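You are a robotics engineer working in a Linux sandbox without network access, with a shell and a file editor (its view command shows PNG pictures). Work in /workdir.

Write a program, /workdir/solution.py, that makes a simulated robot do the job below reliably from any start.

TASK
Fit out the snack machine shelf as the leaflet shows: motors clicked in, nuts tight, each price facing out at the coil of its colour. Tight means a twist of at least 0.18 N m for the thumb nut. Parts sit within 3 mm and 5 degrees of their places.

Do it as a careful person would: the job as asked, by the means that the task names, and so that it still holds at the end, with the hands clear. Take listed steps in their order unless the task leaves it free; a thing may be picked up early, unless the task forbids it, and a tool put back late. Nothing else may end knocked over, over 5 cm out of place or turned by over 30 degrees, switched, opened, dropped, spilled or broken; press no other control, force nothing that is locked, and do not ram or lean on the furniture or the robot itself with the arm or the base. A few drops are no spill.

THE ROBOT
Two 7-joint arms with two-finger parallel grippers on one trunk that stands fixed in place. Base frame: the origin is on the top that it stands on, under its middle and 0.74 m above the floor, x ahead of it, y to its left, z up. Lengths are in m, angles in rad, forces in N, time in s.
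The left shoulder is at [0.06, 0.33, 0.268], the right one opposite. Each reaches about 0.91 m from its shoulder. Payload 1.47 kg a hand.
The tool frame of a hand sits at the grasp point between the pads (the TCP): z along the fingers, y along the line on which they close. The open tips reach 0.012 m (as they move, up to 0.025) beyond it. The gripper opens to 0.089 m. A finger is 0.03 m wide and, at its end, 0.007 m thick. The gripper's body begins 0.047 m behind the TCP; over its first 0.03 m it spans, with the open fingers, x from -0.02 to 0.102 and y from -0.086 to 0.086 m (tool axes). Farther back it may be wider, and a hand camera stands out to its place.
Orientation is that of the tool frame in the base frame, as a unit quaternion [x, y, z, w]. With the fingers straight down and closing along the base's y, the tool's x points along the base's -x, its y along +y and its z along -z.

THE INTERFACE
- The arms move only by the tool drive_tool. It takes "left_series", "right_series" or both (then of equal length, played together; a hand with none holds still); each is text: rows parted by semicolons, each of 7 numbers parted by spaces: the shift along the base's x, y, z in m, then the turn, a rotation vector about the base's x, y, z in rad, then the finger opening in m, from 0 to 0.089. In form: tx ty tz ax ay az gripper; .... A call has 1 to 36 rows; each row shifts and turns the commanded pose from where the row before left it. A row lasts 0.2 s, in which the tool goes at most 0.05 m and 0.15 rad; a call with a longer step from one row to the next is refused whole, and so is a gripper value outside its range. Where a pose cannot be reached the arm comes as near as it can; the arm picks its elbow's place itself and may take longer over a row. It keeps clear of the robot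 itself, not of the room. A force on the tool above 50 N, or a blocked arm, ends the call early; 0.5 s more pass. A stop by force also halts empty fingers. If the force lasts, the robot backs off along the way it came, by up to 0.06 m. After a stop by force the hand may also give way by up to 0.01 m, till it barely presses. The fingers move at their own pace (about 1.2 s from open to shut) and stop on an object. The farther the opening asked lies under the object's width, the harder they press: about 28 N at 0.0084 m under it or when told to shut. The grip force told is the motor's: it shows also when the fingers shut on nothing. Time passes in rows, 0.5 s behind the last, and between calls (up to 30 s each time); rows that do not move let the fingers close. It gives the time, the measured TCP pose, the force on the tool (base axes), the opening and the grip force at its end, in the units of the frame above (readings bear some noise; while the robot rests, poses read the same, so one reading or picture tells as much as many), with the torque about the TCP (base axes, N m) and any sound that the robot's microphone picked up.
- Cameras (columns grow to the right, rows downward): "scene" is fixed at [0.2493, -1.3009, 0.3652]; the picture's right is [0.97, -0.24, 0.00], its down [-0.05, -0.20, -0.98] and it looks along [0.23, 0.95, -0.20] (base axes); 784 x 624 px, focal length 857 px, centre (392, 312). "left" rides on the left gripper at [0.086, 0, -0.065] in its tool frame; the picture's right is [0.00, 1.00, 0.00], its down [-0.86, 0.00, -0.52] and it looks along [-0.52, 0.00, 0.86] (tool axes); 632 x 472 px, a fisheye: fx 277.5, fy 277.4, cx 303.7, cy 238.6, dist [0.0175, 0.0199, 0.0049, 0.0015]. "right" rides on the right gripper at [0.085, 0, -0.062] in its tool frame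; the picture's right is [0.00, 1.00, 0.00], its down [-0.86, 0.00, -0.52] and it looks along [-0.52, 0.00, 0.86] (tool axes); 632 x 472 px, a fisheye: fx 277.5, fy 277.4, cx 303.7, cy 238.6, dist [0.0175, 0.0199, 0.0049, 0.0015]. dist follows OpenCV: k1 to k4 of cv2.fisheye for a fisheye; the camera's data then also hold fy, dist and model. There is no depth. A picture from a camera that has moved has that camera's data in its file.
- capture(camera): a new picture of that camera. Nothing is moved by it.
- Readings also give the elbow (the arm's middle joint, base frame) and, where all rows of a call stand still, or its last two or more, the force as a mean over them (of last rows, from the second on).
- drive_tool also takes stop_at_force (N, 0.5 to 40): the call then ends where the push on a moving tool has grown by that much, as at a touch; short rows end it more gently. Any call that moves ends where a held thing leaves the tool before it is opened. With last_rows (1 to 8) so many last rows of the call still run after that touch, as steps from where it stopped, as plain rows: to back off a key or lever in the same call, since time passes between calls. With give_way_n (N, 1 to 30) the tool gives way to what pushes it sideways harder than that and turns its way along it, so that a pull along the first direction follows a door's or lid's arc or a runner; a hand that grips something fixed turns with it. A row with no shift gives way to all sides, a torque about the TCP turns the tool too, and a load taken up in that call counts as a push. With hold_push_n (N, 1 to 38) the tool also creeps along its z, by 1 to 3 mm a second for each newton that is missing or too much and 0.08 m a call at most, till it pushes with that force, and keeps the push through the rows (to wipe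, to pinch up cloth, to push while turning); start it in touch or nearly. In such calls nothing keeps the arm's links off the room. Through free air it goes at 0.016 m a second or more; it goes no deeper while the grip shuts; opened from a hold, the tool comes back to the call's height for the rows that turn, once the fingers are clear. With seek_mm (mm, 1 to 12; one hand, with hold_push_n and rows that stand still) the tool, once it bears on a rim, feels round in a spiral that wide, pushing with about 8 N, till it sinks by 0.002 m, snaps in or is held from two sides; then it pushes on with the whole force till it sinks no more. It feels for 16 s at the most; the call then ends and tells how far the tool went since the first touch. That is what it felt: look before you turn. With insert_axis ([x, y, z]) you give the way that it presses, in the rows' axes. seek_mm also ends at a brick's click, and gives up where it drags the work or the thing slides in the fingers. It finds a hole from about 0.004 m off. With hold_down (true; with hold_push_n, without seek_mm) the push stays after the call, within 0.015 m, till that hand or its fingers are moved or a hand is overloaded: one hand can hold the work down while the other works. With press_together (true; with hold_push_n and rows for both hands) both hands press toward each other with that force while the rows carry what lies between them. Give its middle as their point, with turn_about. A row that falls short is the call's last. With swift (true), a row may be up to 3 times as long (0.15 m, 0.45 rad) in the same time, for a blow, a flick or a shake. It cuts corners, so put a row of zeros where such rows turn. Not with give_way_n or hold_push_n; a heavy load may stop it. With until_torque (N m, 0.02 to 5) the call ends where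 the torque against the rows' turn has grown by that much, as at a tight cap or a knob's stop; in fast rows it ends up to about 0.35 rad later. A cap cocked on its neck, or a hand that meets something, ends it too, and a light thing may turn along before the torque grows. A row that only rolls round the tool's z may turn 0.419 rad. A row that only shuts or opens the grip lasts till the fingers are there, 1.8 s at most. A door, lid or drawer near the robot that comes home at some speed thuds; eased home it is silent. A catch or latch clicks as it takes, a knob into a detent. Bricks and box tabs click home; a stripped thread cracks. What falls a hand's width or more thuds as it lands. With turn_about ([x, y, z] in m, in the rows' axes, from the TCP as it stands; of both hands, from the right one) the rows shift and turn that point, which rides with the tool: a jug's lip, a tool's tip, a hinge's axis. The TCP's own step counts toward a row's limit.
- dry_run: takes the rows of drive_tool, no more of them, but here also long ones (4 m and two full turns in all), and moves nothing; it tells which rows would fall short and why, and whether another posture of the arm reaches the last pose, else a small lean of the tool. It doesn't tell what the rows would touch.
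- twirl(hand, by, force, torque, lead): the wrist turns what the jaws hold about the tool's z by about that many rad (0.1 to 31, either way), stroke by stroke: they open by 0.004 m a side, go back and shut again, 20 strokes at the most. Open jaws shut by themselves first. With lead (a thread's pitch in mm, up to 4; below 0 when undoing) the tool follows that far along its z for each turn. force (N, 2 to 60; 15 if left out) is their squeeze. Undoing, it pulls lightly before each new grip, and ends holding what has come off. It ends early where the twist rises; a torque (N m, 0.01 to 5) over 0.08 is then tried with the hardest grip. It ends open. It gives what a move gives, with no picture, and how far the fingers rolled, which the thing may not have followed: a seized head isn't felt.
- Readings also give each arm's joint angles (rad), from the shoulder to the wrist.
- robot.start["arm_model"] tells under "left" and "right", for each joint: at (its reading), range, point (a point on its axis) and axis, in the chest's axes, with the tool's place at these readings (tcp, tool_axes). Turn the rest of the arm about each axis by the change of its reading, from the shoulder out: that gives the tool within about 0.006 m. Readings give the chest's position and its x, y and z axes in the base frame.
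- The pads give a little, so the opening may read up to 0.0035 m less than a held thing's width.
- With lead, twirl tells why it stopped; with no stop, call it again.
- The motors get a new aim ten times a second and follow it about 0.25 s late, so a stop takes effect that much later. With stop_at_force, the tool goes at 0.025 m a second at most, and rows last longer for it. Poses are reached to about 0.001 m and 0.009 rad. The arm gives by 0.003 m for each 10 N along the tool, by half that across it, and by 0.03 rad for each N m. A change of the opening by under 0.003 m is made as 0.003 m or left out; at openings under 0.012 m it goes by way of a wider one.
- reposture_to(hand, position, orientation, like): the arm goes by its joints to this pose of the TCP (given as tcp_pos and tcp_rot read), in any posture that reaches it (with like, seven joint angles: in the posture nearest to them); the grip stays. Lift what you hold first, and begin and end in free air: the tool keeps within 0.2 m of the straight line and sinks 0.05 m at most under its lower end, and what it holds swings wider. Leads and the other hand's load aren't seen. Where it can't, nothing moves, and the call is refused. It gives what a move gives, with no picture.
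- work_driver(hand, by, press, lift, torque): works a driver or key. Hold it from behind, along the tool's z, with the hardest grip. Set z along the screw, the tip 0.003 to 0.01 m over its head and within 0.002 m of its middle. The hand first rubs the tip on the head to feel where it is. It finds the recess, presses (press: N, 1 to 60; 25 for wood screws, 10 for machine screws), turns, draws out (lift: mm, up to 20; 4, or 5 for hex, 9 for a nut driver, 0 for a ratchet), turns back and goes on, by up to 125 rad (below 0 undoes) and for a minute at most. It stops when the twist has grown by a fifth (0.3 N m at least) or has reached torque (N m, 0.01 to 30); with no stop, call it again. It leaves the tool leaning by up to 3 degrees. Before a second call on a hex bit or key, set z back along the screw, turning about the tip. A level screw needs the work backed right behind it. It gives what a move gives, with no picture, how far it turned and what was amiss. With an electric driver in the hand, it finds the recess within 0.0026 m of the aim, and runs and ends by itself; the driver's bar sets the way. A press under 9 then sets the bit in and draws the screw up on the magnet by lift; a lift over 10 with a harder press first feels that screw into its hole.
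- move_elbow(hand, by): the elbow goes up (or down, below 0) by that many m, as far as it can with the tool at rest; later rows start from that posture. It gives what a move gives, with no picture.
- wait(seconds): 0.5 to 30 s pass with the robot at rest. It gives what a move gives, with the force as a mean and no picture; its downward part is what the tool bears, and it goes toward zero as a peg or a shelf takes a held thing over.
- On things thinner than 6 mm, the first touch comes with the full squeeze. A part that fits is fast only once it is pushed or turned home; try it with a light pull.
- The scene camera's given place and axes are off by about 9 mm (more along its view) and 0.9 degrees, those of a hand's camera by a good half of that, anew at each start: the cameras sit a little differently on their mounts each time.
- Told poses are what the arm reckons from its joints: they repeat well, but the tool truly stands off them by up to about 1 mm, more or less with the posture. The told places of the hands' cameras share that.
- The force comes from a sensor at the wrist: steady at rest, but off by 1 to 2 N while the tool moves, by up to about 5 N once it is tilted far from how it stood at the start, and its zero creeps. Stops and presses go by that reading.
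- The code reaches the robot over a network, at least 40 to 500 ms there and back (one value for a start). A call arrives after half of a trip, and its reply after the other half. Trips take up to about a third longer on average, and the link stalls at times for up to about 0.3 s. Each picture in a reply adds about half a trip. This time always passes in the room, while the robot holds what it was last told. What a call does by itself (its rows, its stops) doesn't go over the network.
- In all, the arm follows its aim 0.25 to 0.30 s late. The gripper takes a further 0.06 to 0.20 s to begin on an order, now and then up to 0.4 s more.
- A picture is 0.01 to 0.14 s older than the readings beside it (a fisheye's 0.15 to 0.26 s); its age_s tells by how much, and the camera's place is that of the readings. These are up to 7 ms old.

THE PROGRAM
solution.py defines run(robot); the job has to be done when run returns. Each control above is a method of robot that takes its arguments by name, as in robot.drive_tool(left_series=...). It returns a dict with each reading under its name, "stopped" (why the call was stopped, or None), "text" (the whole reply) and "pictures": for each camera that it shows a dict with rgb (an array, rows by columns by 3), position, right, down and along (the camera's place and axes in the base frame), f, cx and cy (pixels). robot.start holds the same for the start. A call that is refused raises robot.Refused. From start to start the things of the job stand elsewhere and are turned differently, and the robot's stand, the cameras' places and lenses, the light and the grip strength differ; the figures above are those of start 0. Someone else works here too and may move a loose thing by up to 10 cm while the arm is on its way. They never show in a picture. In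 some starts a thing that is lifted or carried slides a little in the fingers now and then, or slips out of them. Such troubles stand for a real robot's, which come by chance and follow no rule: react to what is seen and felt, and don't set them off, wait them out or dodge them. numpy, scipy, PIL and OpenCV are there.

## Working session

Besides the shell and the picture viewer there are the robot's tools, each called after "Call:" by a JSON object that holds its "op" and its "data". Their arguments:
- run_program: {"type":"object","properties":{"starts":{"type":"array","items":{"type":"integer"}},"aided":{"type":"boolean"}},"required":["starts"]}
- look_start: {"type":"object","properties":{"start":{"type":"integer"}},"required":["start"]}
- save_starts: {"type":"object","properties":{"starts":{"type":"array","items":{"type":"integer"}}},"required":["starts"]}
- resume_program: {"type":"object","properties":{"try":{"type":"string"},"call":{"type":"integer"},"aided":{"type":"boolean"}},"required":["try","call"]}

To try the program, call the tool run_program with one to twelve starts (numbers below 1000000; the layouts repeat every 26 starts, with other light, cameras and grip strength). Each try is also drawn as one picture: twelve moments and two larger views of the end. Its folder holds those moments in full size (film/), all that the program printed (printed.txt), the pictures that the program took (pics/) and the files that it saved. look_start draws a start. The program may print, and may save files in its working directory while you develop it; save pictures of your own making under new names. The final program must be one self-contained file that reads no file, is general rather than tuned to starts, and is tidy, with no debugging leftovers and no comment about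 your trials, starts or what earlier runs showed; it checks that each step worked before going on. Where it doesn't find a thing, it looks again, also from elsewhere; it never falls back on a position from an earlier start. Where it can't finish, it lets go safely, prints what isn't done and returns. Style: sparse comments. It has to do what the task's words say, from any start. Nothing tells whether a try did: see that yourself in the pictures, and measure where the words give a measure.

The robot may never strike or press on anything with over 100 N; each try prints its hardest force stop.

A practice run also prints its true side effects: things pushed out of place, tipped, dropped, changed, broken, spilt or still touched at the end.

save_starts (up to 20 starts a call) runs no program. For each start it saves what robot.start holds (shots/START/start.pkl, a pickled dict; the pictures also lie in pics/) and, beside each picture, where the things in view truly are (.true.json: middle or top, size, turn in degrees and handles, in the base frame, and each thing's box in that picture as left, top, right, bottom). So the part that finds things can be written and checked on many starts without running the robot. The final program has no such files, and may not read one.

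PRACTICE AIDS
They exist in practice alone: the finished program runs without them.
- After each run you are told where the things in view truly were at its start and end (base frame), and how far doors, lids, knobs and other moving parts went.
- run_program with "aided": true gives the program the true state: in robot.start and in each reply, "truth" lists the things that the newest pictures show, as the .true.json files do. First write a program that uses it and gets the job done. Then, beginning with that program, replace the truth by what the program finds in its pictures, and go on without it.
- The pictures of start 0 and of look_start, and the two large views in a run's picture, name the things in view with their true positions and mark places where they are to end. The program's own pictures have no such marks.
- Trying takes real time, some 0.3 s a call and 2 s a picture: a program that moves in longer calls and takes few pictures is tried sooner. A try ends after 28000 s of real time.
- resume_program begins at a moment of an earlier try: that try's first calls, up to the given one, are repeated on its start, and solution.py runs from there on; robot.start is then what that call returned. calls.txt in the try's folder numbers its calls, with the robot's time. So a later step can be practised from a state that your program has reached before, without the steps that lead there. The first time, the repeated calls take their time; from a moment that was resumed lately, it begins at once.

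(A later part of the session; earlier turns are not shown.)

```bash
cd /workdir; cat src/i_plan.py src/j_act.py src/k_job.py
```

```text
# ---------------------------------------------------------------- choosing how to move a part

class Hold:
    """An arm on a part in one pose: the grasp, the joint angles, the opening that clears it and what all that costs."""

    def __init__(self, arm, grasp, pose, q, cost):
        self.arm, self.grasp, self.pose, self.q, self.cost = arm, grasp, pose, q, cost
        self.gape = self.back = self.lift = self.pick = None

    @property
    def tool(self):
        return self.pose @ self.grasp.pose

    @property
    def poised(self):
        return self.tool @ shift(0, 0, -self.back)

    @property
    def hover(self):
        return moved(self.tool, self.lift * Z)


def holds(arm, pairs):
    """Those pairs of a grasp and a part's pose that the arm reaches from above, the handiest first."""
    pairs = [(grasp, pose, cost) for grasp, pose, cost in pairs if (pose[2, :3] @ grasp.pose[:3, 2]) < -0.35]
    if not pairs:
        return []
    tools = np.array([pose @ grasp.pose for grasp, pose, _ in pairs])
    joints, strains = arm.postures(tools)
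    found = [Hold(arm, grasp, pose, q, cost + strain + 3 * (1 + T[2, 2]))
             for (grasp, pose, cost), T, q, strain in zip(pairs, tools, joints, strains) if strain < np.inf]
    return sorted(found, key=lambda hold: hold.cost)


def workable(hold, kind, around):
    """Whether the hand has room there and on its way in and out; sets the opening and adds what a tight fit costs."""
    arm, T, grasp = hold.arm, hold.tool, hold.grasp
    if around.hand_gap(T, grasp.width, 0.001) < 0.0003 or around.links_gap(arm.links(hold.q))[0] < 0.01:
        return False
    own = carry(inv(grasp.pose), kind.shape.cloud).T
    ways = [T, moved(T, 0.015 * Z)] + [T @ shift(0, 0, -back) for back in (0.012, 0.03, 0.055)]
    room, hold.gape = max((round(min(boxes_gap(hand_boxes(gape), own, 0.008), *(around.hand_gap(W, gape, 0.008) for W in ways)), 5),
                           gape) for gape in grasp.gapes)
    if room < 0.0007:
        return False
    backs = np.array([0.085, 0.065, 0.045])
    tools = np.array([T @ shift(0, 0, -back) for back in backs])
    joints, found = arm.chain.settle(tools, np.tile(hold.q, (3, 1)))
    found &= (arm.strain(joints) < np.inf) & np.array([around.hand_gap(W, 0.05, 0.007) > 0.006 for W in tools])
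    hold.back, hold.cost = backs[found.argmax()], hold.cost + 6 * np.exp(-room / 0.002) + found.argmax()
    return found.any()


def first_workable(options, kind, arounds, count, tries=120):
    found = (hold for hold in options[:tries] if workable(hold, kind, arounds[hold.arm]))
    return sorted(itertools.islice(found, count), key=lambda hold: hold.cost)


class Planner:
    """Plans for one part, with everything else where it is now."""

    def __init__(self, table, thing):
        self.table, self.thing, self.kind = table, thing, thing.kind
        self.arounds = {arm: table.around(arm, thing, idle_arm=False) for arm in table.arms.values()}

    def picks(self, pose, grasps, count):
        return [hold for arm in self.arounds for hold in first_workable(
            holds(arm, [(g, pose, g.cost + self.thing.failures.get((arm, g), 0)) for g in grasps]), self.kind, self.arounds, count)]

    def puts(self, choices):
        """Holds for putting down, from pairs of a pick and a target with its extra cost."""
        found = []
        for arm in self.arounds:
            pairs = [(pick.grasp, target, pick.cost + extra) for pick, target, extra in choices if pick.arm is arm]
            found += holds(arm, pairs)
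        picks = {(pick.arm, pick.grasp): pick for pick, _, _ in choices}
        for put in found:
            put.pick = picks[put.arm, put.grasp]
            put.cost += 0.25 * np.abs(put.q - put.pick.q).max() + 3 * norm(put.tool[:3, 3] - put.pick.tool[:3, 3])
        return sorted(found, key=lambda hold: hold.cost)

    def portable(self, put):
        """Whether there is a way from the pick to a clear place just above the put; sets how high that is."""
        arm, around, pick = put.arm, self.arounds[put.arm], put.pick
        put.lift = next((lift for lift in np.arange(0.014, 0.12, 0.004)
                         if around.load_gap(moved(put.pose, lift * Z), self.kind) > 0.006), 0.12)
        q = arm.nearby(put.hover, put.q)
        return q is not None and bool(arm.route(around, pick.tool, pick.q, put.hover, q, pick.grasp.width,
                                                (self.kind, inv(pick.grasp.pose))))

    def direct(self, pose, seat, count=4):
        """The best way to take the part from a pose straight to its seat, if there is one."""
        picks = self.picks(pose, [g for g in self.kind.grasps if g.firm], 4 * count)
        puts = self.puts([(pick, seat @ twin, 0) for pick in picks for twin in self.kind.twins])
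        return next(filter(self.portable, first_workable(puts, self.kind, self.arounds, 2 * count)), None)

    def spots(self, near, count):
        """Free places on the table, each as the level pose of the part's middle, and how awkward they are."""
        random, table = np.random.default_rng(int(10 * sum(self.thing.failures.values()))), self.table
        points = np.c_[near[:2] + random.normal(size=(4000, 2)) * random.choice((0.06, 0.15, 0.35), (4000, 1)), np.zeros(4000)]
        clutter = np.vstack([carry(t.pose, t.kind.shape.cloud) for t in table.known(self.thing) if t.arm is None])
        room = cKDTree(clutter[clutter[:, 2] < 0.15, :2]).query(points[:, :2])[0] - self.kind.shape.radius
        odd = np.min([((norm(points[:, :2] - arm.chain.shoulder[:2]) - 0.48) / 0.17) ** 4 for arm in self.arounds], axis=0)
        free = np.flatnonzero((room > 0.012) & (odd < 4) & within(table.sides, points, self.kind.shape.radius + 0.05))[:count]
        return [(planar(*points[i, :2], random.uniform(0, 2 * np.pi)), 3 * np.exp(-room[i] / 0.025) + odd[i]) for i in free]

    def useful(self, pose, seat):
        """The grasps that take the part from a pose to its seat, or else to a rest that is tilted less."""
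        better = [rest for rest in self.kind.rests if tilt(rest, seat) < tilt(pose, seat) - 0.2]
        return [g for g in self.kind.grasps if self.clears_table(g, pose)
                and (g.firm or any(self.clears_table(g, rest) for rest in better))]

    def rest(self, pose, seat, worst):
        """The best way to put the part on the table, less than worst off its seated tilt, to take it on from there."""
        rests = [moved(rest, carry(rest, self.kind.shape.middle) * (-1, -1, 0)) for rest in self.kind.rests if tilt(rest, seat) < worst]
        grasps = [g for g in self.kind.grasps if any(self.clears_table(g, rest) for rest in rests)]
        picks = self.picks(pose, grasps, 12)
        ways = [(pick, rest, 8 * tilt(rest, seat)) for pick in picks for rest in rests if self.clears_table(pick.grasp, rest)]
        ways = sorted(ways, key=lambda way: way[0].cost + way[2] + 3 * (1 + way[1][2, :3] @ way[0].grasp.pose[:3, 2]))[:10]
        spots = self.spots(pose[:3, 3], 1800 // len(ways)) if ways else []
        puts = self.puts([(pick, spot @ rest, odd + off) for pick, rest, off in ways for spot, odd in spots])
        best, checked = None, 0
        for put in puts[:300]:
            if checked > 25 or best and put.cost > best.cost - 3:
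                break
            if workable(put, self.kind, self.arounds[put.arm]):
                checked += 1
                onward = self.direct(put.pose, seat, 1) if tilt(put.pose, seat) < 0.1 else min(
                    self.picks(put.pose, self.useful(put.pose, seat), 1), key=lambda hold: hold.cost, default=None)
                if onward and (not best or put.cost + onward.cost < best.cost) and self.portable(put):
                    best, put.cost = put, put.cost + onward.cost
        return best

    @staticmethod
    def clears_table(grasp, rest):
        T = rest @ grasp.pose
        return T[2, 2] < -0.35 and all(carry(T, corners_of(hand_boxes(opening)))[:, 2].min() > 0.0003
                                       for opening in (grasp.width, grasp.gapes[-1]))

    def next_move(self, seat):
        """A hold to put the part with, its pick beside it, and whether that puts it in its seat."""
        pose = self.thing.pose
        direct, off = self.direct(pose, seat), tilt(pose, seat)
        if direct and direct.cost < 14:
            return direct, True
        rest = self.rest(pose, seat, max(off - 0.2, 0.1))
        if direct and (not rest or direct.cost < rest.cost + 3):
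            return direct, True
        return rest or self.rest(pose, seat, off + 0.2) or self.rest(pose, seat, np.inf), False


def tilt(A, B):
    return np.arccos(np.clip(A[2, :3] @ B[2, :3], -1, 1))


# ---------------------------------------------------------------- handling a part

PUSH = {DIVIDER: 8, MOTOR: 5, COVER: 8, NUT: 3, **{kind: 4 for kind in COILS.values()}, **{kind: 12 for kind in TAGS.values()}}


class Errand:
    """One arm takes a part and puts it down again, on the table or in its seat."""

    def __init__(self, table, thing, put):
        self.table, self.thing, self.kind, self.arm, self.put, self.pick = table, thing, thing.kind, put.arm, put, put.pick

    def blame(self, penalty):
        key = self.arm, self.pick.grasp
        self.thing.failures[key] = self.thing.failures.get(key, 0) + penalty

    def size_up(self):
        """Goes to the part and checks that it and its neighbours are still where they were."""
        table, thing, arm, pick = self.table, self.thing, self.arm, self.pick
        self.blame(1.5)
        table.make_way(arm, [pick.q, self.put.q])
        arm.travel(table.around(arm), pick.poised, arm.nearby(pick.poised, pick.q), max(pick.gape, 0.05))
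        self.blame(-1.5)
        view = table.snap(arm)
        if not table.refit(thing, view):
            table.lose(thing, view)
        table.audit(view, thing)
        if any(t.lost for t in table.parts) or apart(self.kind, thing.pose, pick.pose) > 0.006:
            raise Snag('something has moved')
        pick.pose = thing.pose

    def take(self):
        table, thing, arm, pick, width = self.table, self.thing, self.arm, self.pick, self.pick.grasp.width
        arm.set_jaw(pick.gape)
        short = arm.close_in(pick.tool, pick.tool[:3, 2], 0.02, 5)
        thing.haunts = [thing.pose, self.put.pose]
        if short < 0.0025:
            arm.set_jaw(0.0)
        if short >= 0.0025 or not max(0.5 * width, width - 0.004) < arm.read('opening') < width + 0.003:
            self.blame(2)
            arm.set_jaw(max(pick.gape, min(arm.read('opening') + 0.006, 0.089)))
            arm.glide(pick.poised, 0.015)
            table.lose(thing)
            raise Snag('the grasp missed')
        off = untwist(inv(arm.pose) @ pick.tool) * (1, 0, 1, 0, 1, 0)
        thing.pose, thing.arm, thing.tilted, arm.load = twist(off) @ inv(pick.grasp.pose), arm, False, thing

    def bring(self):
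        arm, put = self.arm, self.put
        arm.glide(moved(arm.aim, 0.012 * Z), 0.004)
        arm.travel(self.table.around(arm), put.hover, arm.nearby(put.hover, put.q))

    def let_go(self):
        thing, arm = self.thing, self.arm
        thing.pose, thing.arm, arm.load = arm.pose @ thing.pose, None, None
        arm.set_jaw(self.put.gape)
        arm.follow(between(arm.aim, arm.aim @ shift(0, 0, -0.015), 0.005)
                   + between(arm.aim @ shift(0, 0, -0.015), arm.aim @ shift(0, 0, -self.put.back), 0.02))
        arm.set_jaw(max(self.put.gape, 0.05))

    def set_down(self):
        table, thing, arm = self.table, self.thing, self.arm
        table.gauge_load(table.snap(arm))
        short = arm.close_in(self.put.pose @ inv(thing.pose), -Z, 0.008, 3, 0.002)
        self.let_go()
        thing.pose = self.put.pose
        if short > 0.004:
            table.lose(thing)

    def lower(self, seat):
        """Lowers the part into its seat; gives the tool's pose for that and how far short of it the part caught."""
        table, arm = self.table, self.arm
        view = table.snap(arm)
        table.gauge_load(view)
        table.gauge_shelf(view)
        goal = table.shelf.pose @ seat @ self.twin(seat) @ inv(self.thing.pose) @ inv(twist(view.error))
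        arm.glide(moved(goal, (arm.aim[2, 3] - goal[2, 3]) * Z))
        return goal, arm.close_in(goal, -Z, min(self.kind.rise, self.put.lift - 0.008), PUSH[self.kind], 0.003)

    def twin(self, seat):
        seated = self.table.shelf.pose @ seat
        return min(self.kind.twins, key=lambda twin: norm(untwist(inv(seated @ twin) @ self.put.pose)[3:]))

    def insert(self, seat):
        arm = self.arm
        for attempt in range(4):
            goal, short = self.lower(seat)
            if short > self.slack and attempt:
                arm.drive([arm.aim] * 5, hold_push_n=10, seek_mm=5, insert_axis=[0, 0, -1])
                short = arm.pose[2, 3] - goal[2, 3]
                if self.slack < short < 0.5 * self.kind.rise:
                    arm.feel([moved(arm.aim, -(short + 0.002) * Z)], PUSH[self.kind], 0.002)
                    short = arm.pose[2, 3] - goal[2, 3]
            if short <= self.slack and (self.kind is not MOTOR or self.click(goal)):
                return
            arm.glide(moved(arm.aim, (goal[2, 3] + self.put.lift - arm.aim[2, 3]) * Z), 0.01)
        self.blame(4)
        raise Snag('it does not go in')

    @property
    def slack(self):
        return 0.004 if self.kind is MOTOR else 0.0023

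    def click(self, goal):
        arm = self.arm
        for force in (20, 32, 40):
            arm.feel([moved(arm.aim, -force * 0.0006 * Z)], force, 0.002)
            heard = arm.state['heard']
            arm.glide(moved(arm.aim, max(arm.pose[2, 3] - arm.aim[2, 3], 0) * Z), 0.004)
            if heard and 'snap' in heard:
                return True
        return False

    def tighten(self):
        arm = self.arm
        for _ in range(4):
            stopped = arm.call('twirl', hand=arm.name, by=31, force=20, torque=0.25, lead=1.0)
            arm.catch_up(True)
            if stopped and 'torque asked' in stopped:
                return
        raise Snag('the nut does not get tight')


# ---------------------------------------------------------------- the job

STEPS = [(kind, shift(*np.array(place) * MM)) for kind, place in (
    *((DIVIDER, (x, -19.3, FLOOR)) for x in (-36, 36)),
    *((MOTOR, (x, 105.7, FLOOR)) for x in LANES.values()),
    *((COILS[colour], (x, 64, 6)) for colour, x in LANES.items()),
    (COVER, (0, STUD_Y, POST_TOP)),
    *((NUT, (x, STUD_Y, 73)) for x in (-36, 36)),
    *((TAGS[colour], (x, POCKET_Y, 9.5)) for colour, x in LANES.items()))]


class Job:
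    def __init__(self, robot):
        self.table, self.done = Table(robot), 0

    def find_lost(self):
        for thing in self.table.parts:
            if thing.lost:
                self.table.locate(thing, thing.middle)

    def plan(self, kind, seat):
        seated = self.table.shelf.pose @ seat
        loose = [t for t in self.table.parts if t.kind is kind and t.seat is None]
        for thing in sorted(loose, key=lambda t: tilt(t.pose, seated) + norm(t.middle - seated[:3, 3]) + 0.1 * sum(t.failures.values())):
            put, final = Planner(self.table, thing).next_move(seated)
            if put:
                return Errand(self.table, thing, put), final
        raise Snag('no way to take it')

    def attempt(self, kind, seat):
        """One errand toward a seat; tells whether the seat is then filled."""
        table = self.table
        self.find_lost()
        errand, final = self.plan(kind, seat)
        errand.size_up()
        errand.take()
        errand.bring()
        if not final:
            errand.set_down()
            return False
        errand.insert(seat)
        if kind is NUT:
            errand.tighten()
            seat = moved(seat, -0.006 * Z)
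        errand.let_go()
        errand.thing.seat = seat
        table.gauge_shelf(table.snap(errand.arm))
        return True

    def recover(self):
        for arm in self.table.arms.values():
            thing = arm.load
            if thing:
                thing.pose, thing.arm, arm.load = arm.pose @ thing.pose, None, None
                if arm.read('opening') > 0.0035:
                    raise Snag('still holding')
                self.table.lose(thing)
                arm.set_jaw(0.05)

    def fit(self, kind, seat):
        for _ in range(10):
            try:
                if self.attempt(kind, seat):
                    return
            except Snag as snag:
                print(f'{kind.name}: {snag}')
                self.recover()
        raise Snag('too many tries')

    def prepare(self):
        self.table.survey()
        self.table.find_shelf()
        self.table.take_stock()

    def work(self):
        while self.done < len(STEPS):
            self.fit(*STEPS[self.done])
            self.done += 1


def run(robot):
    job = Job(robot)
    try:
        job.prepare()
        job.work()
    except Snag as snag:
        print(f'Stopped: {snag}. Not done: ' + ', '.join(kind.name for kind, _ in STEPS[job.done:]))
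```

```bash
cd /workdir; cat dev/z_dev.py dev/sim.py dev/simall.sh dev/mk.sh dev/ck.py dev/lib.py; ls runs; ls
```

```text
# ================= development only
import io, os, pickle, sys, time, traceback
np.set_printoptions(suppress=True, precision=2, linewidth=200)
KINDS = {k.name: k for k in (SHELF, DIVIDER, MOTOR, COVER, NUT, LEAFLET, RACK, HOLDER, FULL_RACK, COLUMN, MAST, *COILS.values(), *TAGS.values())}
GRASPS = {id(g): (k.name, i) for k in KINDS.values() for i, g in enumerate(k.grasps)}
DEV = dict(calls=0, job=None, views=0, log=None, truth=[])
RESUME = None
cv2.setNumThreads(1)


class Pk(pickle.Pickler):
    def persistent_id(s, o):
        if isinstance(o, Kind): return 'k', o.name
        if isinstance(o, Grasp): return ('g',) + GRASPS[id(o)]
        if isinstance(o, Counted): return 'r',
        if isinstance(o, Chain): return 'c', o.name
        if isinstance(o, View) and s.short: return 'v', o.file, o.arm, o.camera, o.error
        if isinstance(o, Camera): return 'm', o.name, o.picture, o.error, o.doubt, o.wood
    def reducer_override(s, o):
        if isinstance(o, type) and o.__name__ in ('Job', 'Table', 'Arm', 'Thing', 'Hold', 'Errand'): return eval, ('__import__("builtins").DEVG["%s"]' % o.__name__,)
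        return NotImplemented
import builtins; builtins.DEVG = globals()


def load_view(file, arm, camera, error):
    d = pickle.load(open(file, 'rb')); v = View.__new__(View)
    v.camera, v.arm, v.opening, v.told, v.error, v.layers, v.file = camera, arm, d['opening'], d['told'], error, {}, file
    v.image = cv2.imdecode(d['png'], 1); v.name = os.path.basename(file)[:-4]
    wood = camera.wood; camera.wood = d['wood']; develop(v, np.zeros(len(camera.rays), bool)); camera.wood = wood
    return v


def load_ck(file, robot=None, views=True):
    start = pickle.load(open(os.path.dirname(file) + '/model.pkl', 'rb')); cams = {}; memo = {}
    class Up(pickle.Unpickler):
        def persistent_load(s, p):
            if p[0] == 'k': return KINDS[p[1]]
            if p[0] == 'g': return KINDS[p[1]].grasps[p[2]]
            if p[0] == 'r': return robot
            if p[0] == 'c':
                c = Chain(start['arm_model'][p[1]], frame(np.array(start['chest axes']).T, start['chest position'])); c.name = p[1]; return c
            if p[0] == 'v':
                if p[1] not in memo: memo[p[1]] = load_view(os.path.dirname(file) + '/../' + p[1], *p[2:]) if views else None
                return memo[p[1]]
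            if p[0] == 'm':
                if p[1] not in cams:
                    c = cams[p[1]] = Camera(dict(p[2], rgb=np.zeros((472, 632, 3)))); c.name, c.picture, c.error, c.doubt, c.wood = p[1:]
                return cams[p[1]]
    return Up(open(file, 'rb')).load()


def log(*a):
    if DEV['log']: print('%d t%.0f c%.0f' % (DEV['calls'], DEV['job'].table.state['time'] if DEV['job'] else 0, time.process_time()), *a, file=DEV['log'], flush=True)
    elif DEV.get('echo'): print(*a)


def checkpoint(tag, **extra):
    if not DEV['log']: return
    st = DEV['job'].table.state; keep = {k: st.pop(k) for k in ('pictures', 'arm_model') if k in st}
    p = Pk(open('ck%04d_%s.pkl' % (DEV['calls'], tag), 'wb')); p.short = True
    p.dump(dict(job=DEV['job'], truth=DEV['truth'], **extra)); st.update(keep)


def pstr(T): return '%s r%s' % (np.round(T[:3, 3] * 1000, 1).tolist(), np.round(np.degrees(Rotation.from_matrix(T[:3, :3]).as_rotvec()), 1).tolist())


def vs_truth(thing):
    want = {'red coil': 'red snack', 'yellow coil': 'yellow snack', 'green coil': 'green snack', 'motor': 'coil motor', 'rack of dividers': 'rack'}.get(thing.kind.name, thing.kind.name)
    c = [t for t in DEV['truth'] if want in t['name'] and not (want == 'divider' and 'rack' in t['name'])]
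    if not c or thing.arm: return ''
    t = min(c, key=lambda t: norm(thing.middle - t['centre']))
    return 'ERR %s yaw%.0f tilt %.0f/%.0f' % (np.round((thing.middle - t['centre']) * 1000).tolist(), np.degrees(wrap(heading(thing.pose) - np.radians(t['yaw']))), np.degrees(np.arccos(np.clip(thing.pose[2, 2], -1, 1))), t['tilt'])


class Counted:
    def __init__(s, robot): s.robot, s.start, s.Refused = robot, robot.start, robot.Refused
    def __getattr__(s, name):
        def call(**a):
            DEV['calls'] += 1
            try: r = getattr(s.robot, name)(**a)
            except s.Refused as e:
                log('  !', name, 'REFUSED', str(e)[:200]); raise
            for t in r.get('truth') or []:
                DEV['truth'] = [u for u in DEV['truth'] if u['name'] != t['name'] or norm(np.subtract(u['centre'], t['centre'])) > 0.012] + [t]
            h = a.get('hand') or ('left' if 'left_series' in a else 'right' if 'right_series' in a else None)
            if h:
                log('  .', name[:5], h[0], '%dr' % (a.get(h + '_series', '').count(';') + 1), {k: v for k, v in a.items() if k in ('stop_at_force', 'seek_mm', 'hold_push_n')} or '', np.round(np.array(r[h + '_tcp_pos']) * 1000, 1).tolist(), 'F', r[h + '_wrist_force'], 'op %.1f' % (r[h + '_opening'] * 1000), r.get('heard') or '', (r['stopped'] or '')[:110], r['text'][-200:].replace('\n', '|') if name == 'twirl' or 'seek_mm' in a else '')
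            return r
        return call


def spy(cls, name, after):
    f = getattr(cls, name)
    def g(s, *a, **k):
        try: r = f(s, *a, **k)
        except Snag as e:
            if not getattr(e, 'told', 0): log('SNAG in', name, e)
            e.told = 1; raise
        after(s, r, *a); return r
    setattr(cls, name, g)


def before(cls, name, pre):
    f = getattr(cls, name)
    def g(s, *a, **k):
        pre(s, *a); return f(s, *a, **k)
    setattr(cls, name, g)


_camera = Camera.__init__
def _cam(s, picture): _camera(s, picture); s.picture = {k: v for k, v in picture.items() if k != 'rgb'}
Camera.__init__ = _cam


def _snap(s, v, arm):
    if not DEV['log']: return
    arm.camera.name = arm.name; v.file = os.path.basename(os.getcwd()) + '/v%04d.pkl' % DEV['calls']
    pickle.dump(dict(png=cv2.imencode('.png', v.image)[1], told=v.told, opening=v.opening, wood=arm.camera.wood), open('../' + v.file, 'wb'))
    log('snap', arm.name); checkpoint('snap')


def desc(t): return 'None' if t is None else '%s m%.0f l%.0f e%.2f c%.2f x%.0f %s %s' % (t.kind.name, t.merit, getattr(t, 'lead', -1), t.edge_share, t.colour_share, t.extent, 'TILTED' if t.tilted else '', vs_truth(t) or pstr(t.pose))
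def gidx(h): return '%s g%d c%.1f gape%.0f back%.0f' % (h.arm.name, GRASPS[id(h.grasp)][1], h.cost, h.gape * 1000, h.back * 1000)
spy(Table, 'snap', _snap)
spy(Table, 'search', lambda s, r, *a: log('search', desc(r)))
spy(Table, 'calibrate', lambda s, r, *a: log('calibrate %.2f' % r, vs_truth(s.shelf), [np.round(a.camera.error * 1000, 1).tolist() for a in s.arms.values()]))
spy(Table, 'refit', lambda s, r, t, v: log('refit', r, t.kind.name, pstr(t.pose @ inv(DEV['was'])).split(' r')[1], np.round((t.middle - carry(DEV['was'], t.kind.shape.middle)) * 1000, 1), vs_truth(t)))
before(Table, 'refit', lambda s, t, v: DEV.update(was=t.pose))
before(Table, 'gauge_load', lambda s, v: DEV.update(was=v.arm.load.pose))
spy(Table, 'gauge_load', lambda s, r, v: log('gauge_load', pstr(v.arm.load.pose @ inv(DEV['was']))))
before(Table, 'gauge_shelf', lambda s, v: DEV.update(was=s.shelf.pose))
spy(Table, 'gauge_shelf', lambda s, r, v: log('gauge_shelf', pstr(inv(DEV['was']) @ s.shelf.pose), 'view', pstr(twist(v.error))))
spy(Table, 'lose', lambda s, r, t, *a: log('LOSE', t.kind.name))
spy(Job, 'plan', lambda s, r, *a: log('PLAN', r[0].kind.name, 'final' if r[1] else 'rest', 'pick', gidx(r[0].pick), 'put', gidx(r[0].put), 'lift%.0f' % (r[0].put.lift * 1000)))
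spy(Errand, 'lower', lambda s, r, *a: log('lower short %.1f' % (r[1] * 1000), 'off', pstr(inv(s.table.shelf.pose @ a[0]) @ s.arm.pose @ s.thing.pose)))
before(Job, 'attempt', lambda s, *a: (log('ATTEMPT', s.done, a[0].name), checkpoint('try%02d' % s.done)))
for _c, _names in ((Errand, 'size_up take bring set_down insert tighten let_go'), (Job, 'attempt prepare recover find_lost')):
    for _n in _names.split():
        if hasattr(_c, _n): spy(_c, _n, lambda *a: None)
_job = Job.__init__
def _init(s, robot):
    if RESUME:
        ck = load_ck(RESUME, robot); s.__dict__.update(ck['job'].__dict__); DEV['truth'] = ck['truth']
        s.table.state.update({k: v for k, v in robot.start.items() if k != 'pictures'}); s.prepare = lambda: None
        Job.prepare = lambda s: None; del s.prepare
        DEV['calls'] = int(os.path.basename(RESUME)[2:6]); open('model.pkl', 'wb').write(open(os.path.dirname(RESUME) + '/model.pkl', 'rb').read())
    else:
        _job(s, robot); pickle.dump({k: v for k, v in robot.start.items() if k != 'pictures'}, open('model.pkl', 'wb'))
        for a in s.table.arms.values(): a.chain.name = a.name
    DEV['job'] = s
Job.__init__ = _init
_run = run
def run(robot):
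    DEV['log'] = open('log.txt', 'w'); DEV['truth'] = list(robot.start.get('truth') or [])
    try: _run(Counted(robot))
    except Exception: log(traceback.format_exc()); print(traceback.format_exc()[-500:])
    import resource
    log('END done', DEV['job'].done, 'MB', resource.getrusage(0).ru_maxrss // 1024); checkpoint('end')
"""kinematic dry run of the job: sim.py first step"""
exec(open('/workdir/dev/ck.py').read())
DEV['echo']=False
class Sim:
    class Refused(Exception): pass
    def __init__(s,start): s.start=start; s.time=0; s.notes=[]
    def attach(s,tb):
        s.tb=tb; s.q={n:a.joints for n,a in tb.arms.items()}; s.cmd={n:a.aim for n,a in tb.arms.items()}; s.op={n:float(a.read('opening')) for n,a in tb.arms.items()}; s.width=.02
    def reply(s,h,**k):
        T=s.cmd[h]; return {'time':s.time,'stopped':None,h+'_tcp_pos':T[:3,3],h+'_tcp_rot':Rotation.from_matrix(T[:3,:3]).as_quat(),h+'_joint angles':s.q[h],h+'_opening':s.op[h],h+'_wrist_force':np.zeros(3),**k}
    def check(s,h,poses,qs,what):
        a=s.tb.arms[h]; ar=s.tb.around(a,getattr(s,'target',None)); ar.floor=0
        g=min(ar.hand_gap(T,s.op[h]) for T in poses); l=ar.links_gap(a.links(np.array(qs))).min(); m=1
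        if a.load:
            sh=a.load.kind.shape
            for T in poses:
                P=ar.points[:,np.abs(ar.points[0]-T[0,3])<.2].T; P=carry(inv(T@a.load.pose),P); P=P[norm(P-sh.middle)<sh.radius+.01]
                if len(P): m=min(m,sh.gap(P).min(),*([cKDTree(sh.wire).query(P)[0].min()-.002] if len(sh.wire) else []))
        if g<.001 or l<0 or m<.002: s.notes.append('%s(%s h%.0f l%.0f m%.0f)'%(what,h[0],g*1e3,l*1e3,min(m,.099)*1e3))
    def drive_tool(s,left_series=None,right_series=None,**o):
        for h,ser in(('left',left_series),('right',right_series)):
            if not ser: continue
            a=s.tb.arms[h]; poses=[]; qs=[]; rows=np.array([r.split() for r in ser.split(';')],float)
            assert len(rows)<=36 and norm(rows[:,:3]).max()<=.05 and norm(rows[:,3:6]).max()<=.15
            for r in rows:
                T=s.cmd[h]; N=frame(Rotation.from_rotvec(r[3:6]).as_matrix()@T[:3,:3],T[:3,3]+r[:3])
                for P in between(T,N,.008,.05):
                    q,ok=a.chain.settle(P[None],s.q[h][None])
                    if not ok[0] or a.chain.room(q).min()<0: s.notes.append('UNREACH%s'%q[0].round(1)); return s.reply(h,stopped='unreachable')
                    s.q[h]=q[0]; poses.append(P); qs.append(q[0])
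                s.cmd[h]=N; s.time+=.2
            if not o and norm(poses[0][:3,3]-poses[-1][:3,3])>.03 and norm(poses[0][:2,3]-poses[-1][:2,3])>.004:
                k=[i for i,P in enumerate(poses) if norm(P[:2,3]-poses[0][:2,3])>.002]
                s.check(h,[poses[i] for i in k],[qs[i] for i in k],'drive')
            s.op[h]=rows[-1,6] or s.width
            return s.reply(h,heard='snap')
    def reposture_to(s,hand,position,orientation,like):
        a=s.tb.arms[hand]; qs=np.linspace(s.q[hand],like,40); s.check(hand,a.chain.forward(qs)[0],qs,'repos')
        s.cmd[hand]=frame(Rotation.from_quat(orientation).as_matrix(),position); s.q[hand]=np.array(like); s.time+=3; return s.reply(hand)
    def twirl(s,hand,**k): return s.reply(hand,stopped='the torque asked for')
    def wait(s,seconds): return {'stopped':None}
def stub():
    def fit(s,kind,seat):
        for _ in range(4):
            try:
                if s.attempt(kind,seat): return
            except Snag as e:
                print(e); s.recover()
                if 'take it' in str(e): break
        raise Snag
    Job.fit=fit
    Table.snap=lambda s,a:type('V',(),dict(error=np.zeros(6),arm=a))
    Table.refit=lambda *a:True; Table.audit=Table.gauge_load=lambda *a:None
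    def gs(s,v):
        for t in s.parts:
            if t.seat is not None: t.pose=s.shelf.pose@t.seat
    Table.gauge_shelf=gs
    def pre(e): r=e.table.robot; r.width=e.pick.grasp.width; r.target=e.thing
    before(Errand,'take',pre)
    spy(Job,'plan',lambda s,r,*a:s.table.robot.notes.append('%s%.0f'%(r[0].arm.name[0].upper() if r[1] else r[0].arm.name[0],r[0].put.cost)))
def from_survey(f):
    n=int(f.split('start')[1].split('/')[0]); cams,views,things,D=load_fitted(f); cache=f.replace('survey','sides')
    if not os.path.exists(cache):
        sv=[v for v in views if v.name[1]=='s']
        for v in sv: develop(v,(v.scenery([])[1]!=UNSEEN)&(norm(ground(v)-(.35,-.25))<.5))
        pickle.dump(table_sides(sv,np.array([(.06,.33),(.06,-.33)])),open(cache,'wb'))
    r=Sim(pickle.load(open(f'/workdir/shots/{n}/start.pkl','rb'))); job=Job.__new__(Job); _job(job,r); tb=job.table; tb.sides=pickle.load(open(cache,'rb'))
    th=[true_thing(t) for t in D['truth']]; th=[t for i,t in enumerate(th) if t.kind not in(RACK,HOLDER) and not any(u.kind is t.kind and norm(u.middle-t.middle)<.01 for u in th[:i])]
    dv=[t for t in th if t.kind is DIVIDER]; tg=[t for t in th if t.kind in TAGS.values()]
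    tb.parts=[t for t in th if t.kind not in(SHELF,LEAFLET)]; tb.shelf=[t for t in th if t.kind is SHELF][0]; lf=[t for t in th if t.kind is LEAFLET][0]
    if dv: th.append(Thing(RACK,planar(*np.mean([t.pose[:2,3] for t in dv],0),heading(dv[0].pose))))
    th.append(Thing(HOLDER,planar(*np.median([t.middle[:2] for t in tg],0),heading(tg[0].pose))))
    tb.things+=th; tb.stocked=True; tb.walls=walls_round(tb.sides,lf.pose[:2,1]); r.attach(tb); return n,job
def from_ck(f):
    r=Sim(None); job=load_ck(f,r,False)['job']; job.table.views=[]; r.attach(job.table); return int(f.split('start')[1].split('/')[0]),job
def dry(n,job,until=14):
    tb=job.table; r=tb.robot; out=[]; t0=time.time(); builtins.print,pr=(lambda *a:r.notes.append('['+str(a[0]).split(': ')[-1]+']')),print
    while job.done<until:
        kind,seat=STEPS[job.done]; r.notes=[]
        try: job.fit(kind,seat)
        except Snag as e:
            r.notes=r.notes[:6]+['FAIL']; c=[t for t in tb.parts if t.kind is kind and t.seat is None]
            for a in tb.arms.values():
                if a.load: a.load.arm=None; a.load=None
            if c: c[0].seat=seat; c[0].pose=tb.shelf.pose@seat; c[0].lost=False
        out.append(kind.name.split()[-1][:3]+':'+','.join(r.notes)); job.done+=1
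    builtins.print=pr; print(n,'%.0fs'%(time.time()-t0),*out,flush=True)
if __name__=='__main__':
    stub()
    for f in SURVEYS[int(sys.argv[1])::int(sys.argv[2])]: dry(*from_survey(f))
#!/bin/bash
cd /workdir; export OMP_NUM_THREADS=1; (timeout 570 python3 dev/sim.py 0 2 $1 > /tmp/a.txt 2>&1 & timeout 570 python3 dev/sim.py 1 2 $1 > /tmp/b.txt 2>&1; wait); (grep -h "^[0-9]" /tmp/a.txt /tmp/b.txt | sort -n; grep -v "^[0-9]" /tmp/a.txt | tail -4;  grep -v "^[0-9]" /tmp/b.txt | tail -4) | cut -c1-420
#!/bin/bash
cd /workdir; cat src/[a-y]_*.py dev/z_dev.py > solution.py
[ -n "$1" ] && echo "RESUME = '/workdir/$1'" >> solution.py
python3 -m py_compile solution.py
import glob
for f in sorted(glob.glob('/workdir/src/[a-y]_*.py')): exec(compile(open(f).read(),f,'exec'))
exec(compile(open('/workdir/dev/z_dev.py').read(),'z_dev','exec'))
exec(open('/workdir/dev/lib.py').read().split("np.set_printoptions",1)[1].split('\n',1)[1])
DEV['echo']=True
def ck(run,pat,i=0,views=True):
    f=sorted(glob.glob(f'/workdir/runs/{run}/ck{pat}*.pkl'))[i]; d=load_ck(f,None,views); DEV['truth']=d['truth']; return d['job']
import glob,pickle,sys,time,json,os
for f in sorted(glob.glob('/workdir/src/[a-y]_*.py')): exec(compile(open(f).read(),f,'exec'))
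np.set_printoptions(suppress=True,precision=3,linewidth=200)
def tile(L,cols,out):
    L=list(L)
    while len(L)%cols: L.append(L[0]*0)
    cv2.imwrite(out,np.vstack([np.hstack(L[i:i+cols]) for i in range(0,len(L),cols)]))
class FakeArm:
    def __init__(s,name): s.name=name; s.load=None
    def set(s,last): s.last=last; s.pose=frame(Rotation.from_quat(last[s.name+'_tcp_rot']).as_matrix(),last[s.name+'_tcp_pos']); return s
    def read(s,k): return np.array(s.last[s.name+'_'+k],float)
CN={v:k for k,v in NAMES.items()}
def true_thing(t):
    n=t['name']; T=planar(*t['centre'][:2],np.radians(t['yaw'])); z=t['foot_top_z'][0]
    if 'shelf' in n: return Thing(SHELF,T)
    if n=='leaflet': return Thing(LEAFLET,T)
    if 'rack' in n: return Thing(RACK,T)
    if 'holder' in n: return Thing(HOLDER,T)
    if 'divider' in n: return Thing(DIVIDER,T@shift(0,0,z))
    if 'tag' in n: return Thing(TAGS[CN[n.split()[0]]],T@shift(0,0,z))
    if 'snack coil' in n: return Thing(COILS[CN[n.split()[0]]],T@shift(0,.069,max(z,0)))
    if 'cover' in n: return Thing(COVER,T@shift(0,0,z))
    if 'nut' in n: return Thing(NUT,T@shift(0,0,z))
    if 'motor' in n: return Thing(MOTOR,T@shift(0,.0075,z) if t['tilt']<45 else T@shift(0,.0285,.027)@turn(X,np.pi/2))
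def load_survey(f):
    D=pickle.load(open(f,'rb')); arms={h:FakeArm(h) for h in('left','right')}; cams={}; views=[]
    for x in D['shots']:
        h=x['hand']
        if h not in cams: cams[h]=Camera(x['pic'])
        v=View(cams[h],x['pic'],arms[h].set(x['last'])); v.name=h[0]+x['name']; views.append(v)
    things=[]
    for t in D['truth']:
        a=true_thing(t)
        if not any(b.kind is a.kind and norm(b.middle-a.middle)<.01 for b in things): things.append(a)
    return cams,views,things,D
def overlay(v,things,zoom=1,size=None,centre=None,gam=.8,others=None,label=''):
    size=size or(632,472); c=np.array((304,238) if centre is None else v.camera.project(carry(inv(v.pose),centre)) if len(centre)==3 else centre)
    M=np.array([[-zoom,0,size[0]/2+zoom*c[0]],[0,-zoom,size[1]/2+zoom*c[1]]],float)
    im=cv2.warpAffine(v.image[...,::-1],M,size,flags=cv2.INTER_CUBIC); im=(255*(im/255.)**gam).astype('u1')
    for t in things:
        T=v.seen(t); p=outline(v,t.kind.shape,T,v.scenery([o for o in(others or things) if o is not t and o.kind.name!='fingers'],t.kind.name!='fingers')[0])[0]
        for u in v.camera.project(carry(T,p))@M[:,:2].T+M[:,2]: cv2.circle(im,(int(u[0]*16),int(u[1]*16)),9 if zoom<2 else 12,(255,0,255),-1,cv2.LINE_AA,4)
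    cv2.putText(im,getattr(v,'name','')+' '+label,(4,16),0,.5,(255,255,0),2)
    return im
SURVEYS=sorted(glob.glob('/workdir/runs/015*/survey.pkl'),key=lambda f:int(f.split('start')[1].split('/')[0]))+['/workdir/runs/014_start1/survey.pkl','/workdir/runs/014_start18/survey.pkl']
def load_fitted(f):
    cams,views,things,D=load_survey(f); a,b,c=pickle.load(open(f.replace('survey','fitted'),'rb'))
    for x,e in zip(cams.values(),a): x.error=e; x.doubt=.0015
    for x,e in zip(views,b): x.error=e
    for x,e in zip(things,c): x.pose=e
    return cams,views,things,D
002_start1
004_start1
005_start2
006_start8
007_start20
008_start20
009_start20
010_start20
011_start20
012_start20
013_start20
014_start0
014_start1
014_start18
015_start0
015_start10
015_start11
015_start12
015_start2
015_start3
015_start4
015_start5
015_start6
015_start7
015_start8
015_start9
016_start0
016_start20
__pycache__
dev
pics
runs
shots
solution.py
src
start0
v
```

View /workdir/start0/pics/000_scene.png

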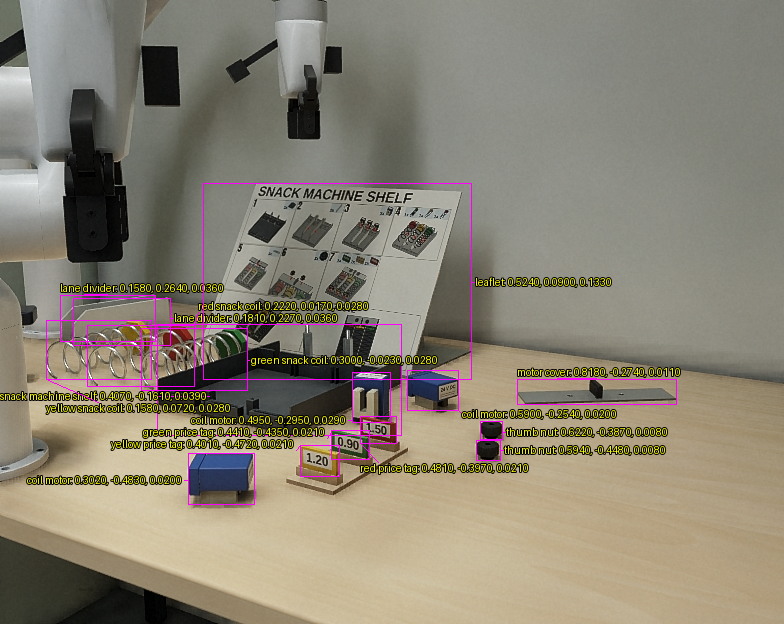

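```bash
cd /workdir; ls runs/016_start20 | head -80; grep -v "  \. " runs/016_start20/log.txt | grep -v snap | cut -c1-170 | tail -42
```

```text
calls.txt
ck0006_snap.pkl
ck0010_snap.pkl
ck0014_snap.pkl
ck0018_snap.pkl
ck0021_snap.pkl
ck0025_snap.pkl
ck0029_snap.pkl
ck0033_snap.pkl
ck0038_snap.pkl
ck0042_snap.pkl
ck0046_snap.pkl
ck0051_snap.pkl
ck0055_snap.pkl
ck0059_snap.pkl
ck0063_snap.pkl
ck0068_snap.pkl
ck0072_snap.pkl
ck0072_try00.pkl
ck0076_snap.pkl
ck0084_snap.pkl
ck0092_snap.pkl
ck0092_try01.pkl
ck0096_snap.pkl
ck0104_snap.pkl
ck0112_snap.pkl
ck0112_try02.pkl
ck0117_snap.pkl
ck0125_snap.pkl
ck0132_try02.pkl
ck0137_snap.pkl
ck0145_snap.pkl
ck0154_snap.pkl
ck0163_snap.pkl
ck0172_snap.pkl
ck0179_end.pkl
film
film.png
log.txt
model.pkl
pics
printed.txt
solution.py
v0006.pkl
v0010.pkl
v0014.pkl
v0018.pkl
v0021.pkl
v0025.pkl
v0029.pkl
v0033.pkl
v0038.pkl
v0042.pkl
v0046.pkl
v0051.pkl
v0055.pkl
v0059.pkl
v0063.pkl
v0068.pkl
v0072.pkl
v0076.pkl
v0084.pkl
v0092.pkl
v0096.pkl
v0104.pkl
v0112.pkl
v0117.pkl
v0125.pkl
v0137.pkl
v0145.pkl
v0154.pkl
v0163.pkl
v0172.pkl
72 t136 c39 search thumb nut m864 l415 e0.78 c0.54 x729  ERR [-0.0, 0.0, -0.0] yaw-157 tilt 0/0
72 t136 c40 search thumb nut m578 l238 e0.73 c0.49 x583  ERR [0.0, -0.0, -0.0] yaw-71 tilt 0/0
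72 t136 c45 search rack of dividers m5118 l560 e0.71 c0.46 x6336  ERR [0.0, -0.0, 21.0] yaw-0 tilt 0/0
72 t136 c45 ATTEMPT 0 divider
72 t136 c47 PLAN divider final pick left g0 c0.1 gape24 back85 put left g0 c1.7 gape24 back85 lift38
76 t156 c47 refit True divider [-0.0, -0.0, 0.4] [-2.4  0.1  0. ] ERR [-1.0, -1.0, 0.0] yaw0 tilt 0/0
84 t175 c47 gauge_load [0.0, -0.0, 0.0] r[0.0, -0.0, -0.0]
84 t175 c47 gauge_shelf [-0.3, -0.6, 0.0] r[-0.0, -0.0, 0.0] view [0.1, 0.0, 0.4] r[0.0, 0.0, -0.0]
87 t182 c47 lower short 0.0 off [-0.0, -0.5, 0.4] r[0.0, 0.0, -0.1]
92 t189 c47 gauge_shelf [-0.1, -0.2, 0.0] r[-0.0, -0.0, -0.0] view [0.0, 0.0, 0.2] r[0.0, 0.0, -0.0]
92 t189 c47 ATTEMPT 1 divider
92 t189 c49 PLAN divider final pick left g0 c0.1 gape24 back85 put left g0 c2.1 gape24 back85 lift38
96 t195 c49 refit True divider [0.0, -0.0, 0.0] [ 0.   0.5 -0. ] ERR [1.0, 0.0, -0.0] yaw-0 tilt 0/0
104 t216 c50 gauge_load [0.0, -0.0, 0.0] r[0.0, -0.0, -0.0]
104 t216 c50 gauge_shelf [-0.0, -0.2, 0.0] r[-0.0, -0.0, -0.0] view [0.0, -0.0, 0.2] r[0.0, 0.0, 0.0]
107 t223 c50 lower short -0.1 off [0.7, 0.6, 0.1] r[-0.1, -0.3, 0.1]
112 t230 c50 gauge_shelf [0.1, 0.2, -0.0] r[-0.0, 0.0, -0.0] view [-0.0, -0.0, -0.0] r[-0.0, 0.0, -0.0]
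112 t230 c50 ATTEMPT 2 motor
112 t230 c50 PLAN motor final pick left g1 c1.4 gape44 back85 put left g1 c3.9 gape44 back85 lift38
117 t238 c51 refit True motor [-0.0, -0.0, 0.0] [-0.3 -0.1 -0. ] ERR [-1.0, -0.0, -0.0] yaw-0 tilt 0/0
125 t257 c51 gauge_load [-0.3, -0.0, -0.1] r[-0.0, 0.2, -0.0]
125 t257 c51 gauge_shelf [-0.0, 0.7, -0.0] r[0.0, -0.0, 0.1] view [0.0, 0.1, -0.0] r[-0.0, -0.0, 0.0]
128 t264 c51 lower short 1.8 off [0.8, 0.1, 1.8] r[-0.3, -0.3, 0.1]
132 t272 c52 SNAG in let_go the arm fell short
132 t272 c52 ATTEMPT 2 motor
132 t272 c52 PLAN motor final pick right g1 c1.4 gape44 back85 put right g1 c2.7 gape44 back85 lift38
137 t282 c52 refit True motor [-0.0, 0.0, 0.0] [0.7 0.7 0. ] ERR [-1.0, -0.0, -2.0] yaw0 tilt 1/0
145 t299 c53 gauge_load [-0.0, 0.0, -0.0] r[0.0, 0.0, 0.0]
145 t299 c53 gauge_shelf [-0.5, -0.7, 0.0] r[-0.0, -0.0, -0.6] view [-0.0, 0.0, -0.0] r[-0.0, -0.0, 0.0]
148 t306 c53 lower short -2.7 off [0.7, -0.5, -2.7] r[-0.1, -0.0, -0.1]
154 t315 c53 gauge_load [0.1, 0.0, -0.0] r[0.0, -0.1, 0.0]
154 t315 c53 gauge_shelf [6.8, -5.6, -0.0] r[-0.0, -0.0, -2.6] view [-0.0, -0.0, -0.0] r[-0.0, -0.0, -0.0]
157 t321 c53 lower short -2.4 off [-0.1, -0.1, -2.4] r[-0.0, -0.0, 0.1]
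163 t331 c53 gauge_load [0.1, 0.0, 0.0] r[0.0, -0.0, 0.0]
163 t331 c53 gauge_shelf [2.3, -26.9, 0.0] r[0.0, 0.0, 0.1] view [0.0, -0.0, 0.0] r[0.0, -0.0, -0.0]
166 t337 c53 lower short -3.1 off [-0.2, -0.1, -3.1] r[-0.2, 0.3, -0.0]
172 t346 c53 gauge_load [0.0, 0.0, 0.0] r[0.0, 0.0, 0.0]
172 t346 c53 gauge_shelf [0.8, 0.2, -0.0] r[0.0, 0.0, 0.7] view [-0.0, 0.0, 0.0] r[0.0, -0.0, 0.0]
175 t353 c53 lower short -3.3 off [0.3, -0.4, -3.3] r[-0.3, -0.3, 0.4]
179 t361 c53 SNAG in insert it does not go in
179 t361 c53 SNAG in recover still holding
179 t361 c53 END done 2 MB 343
```

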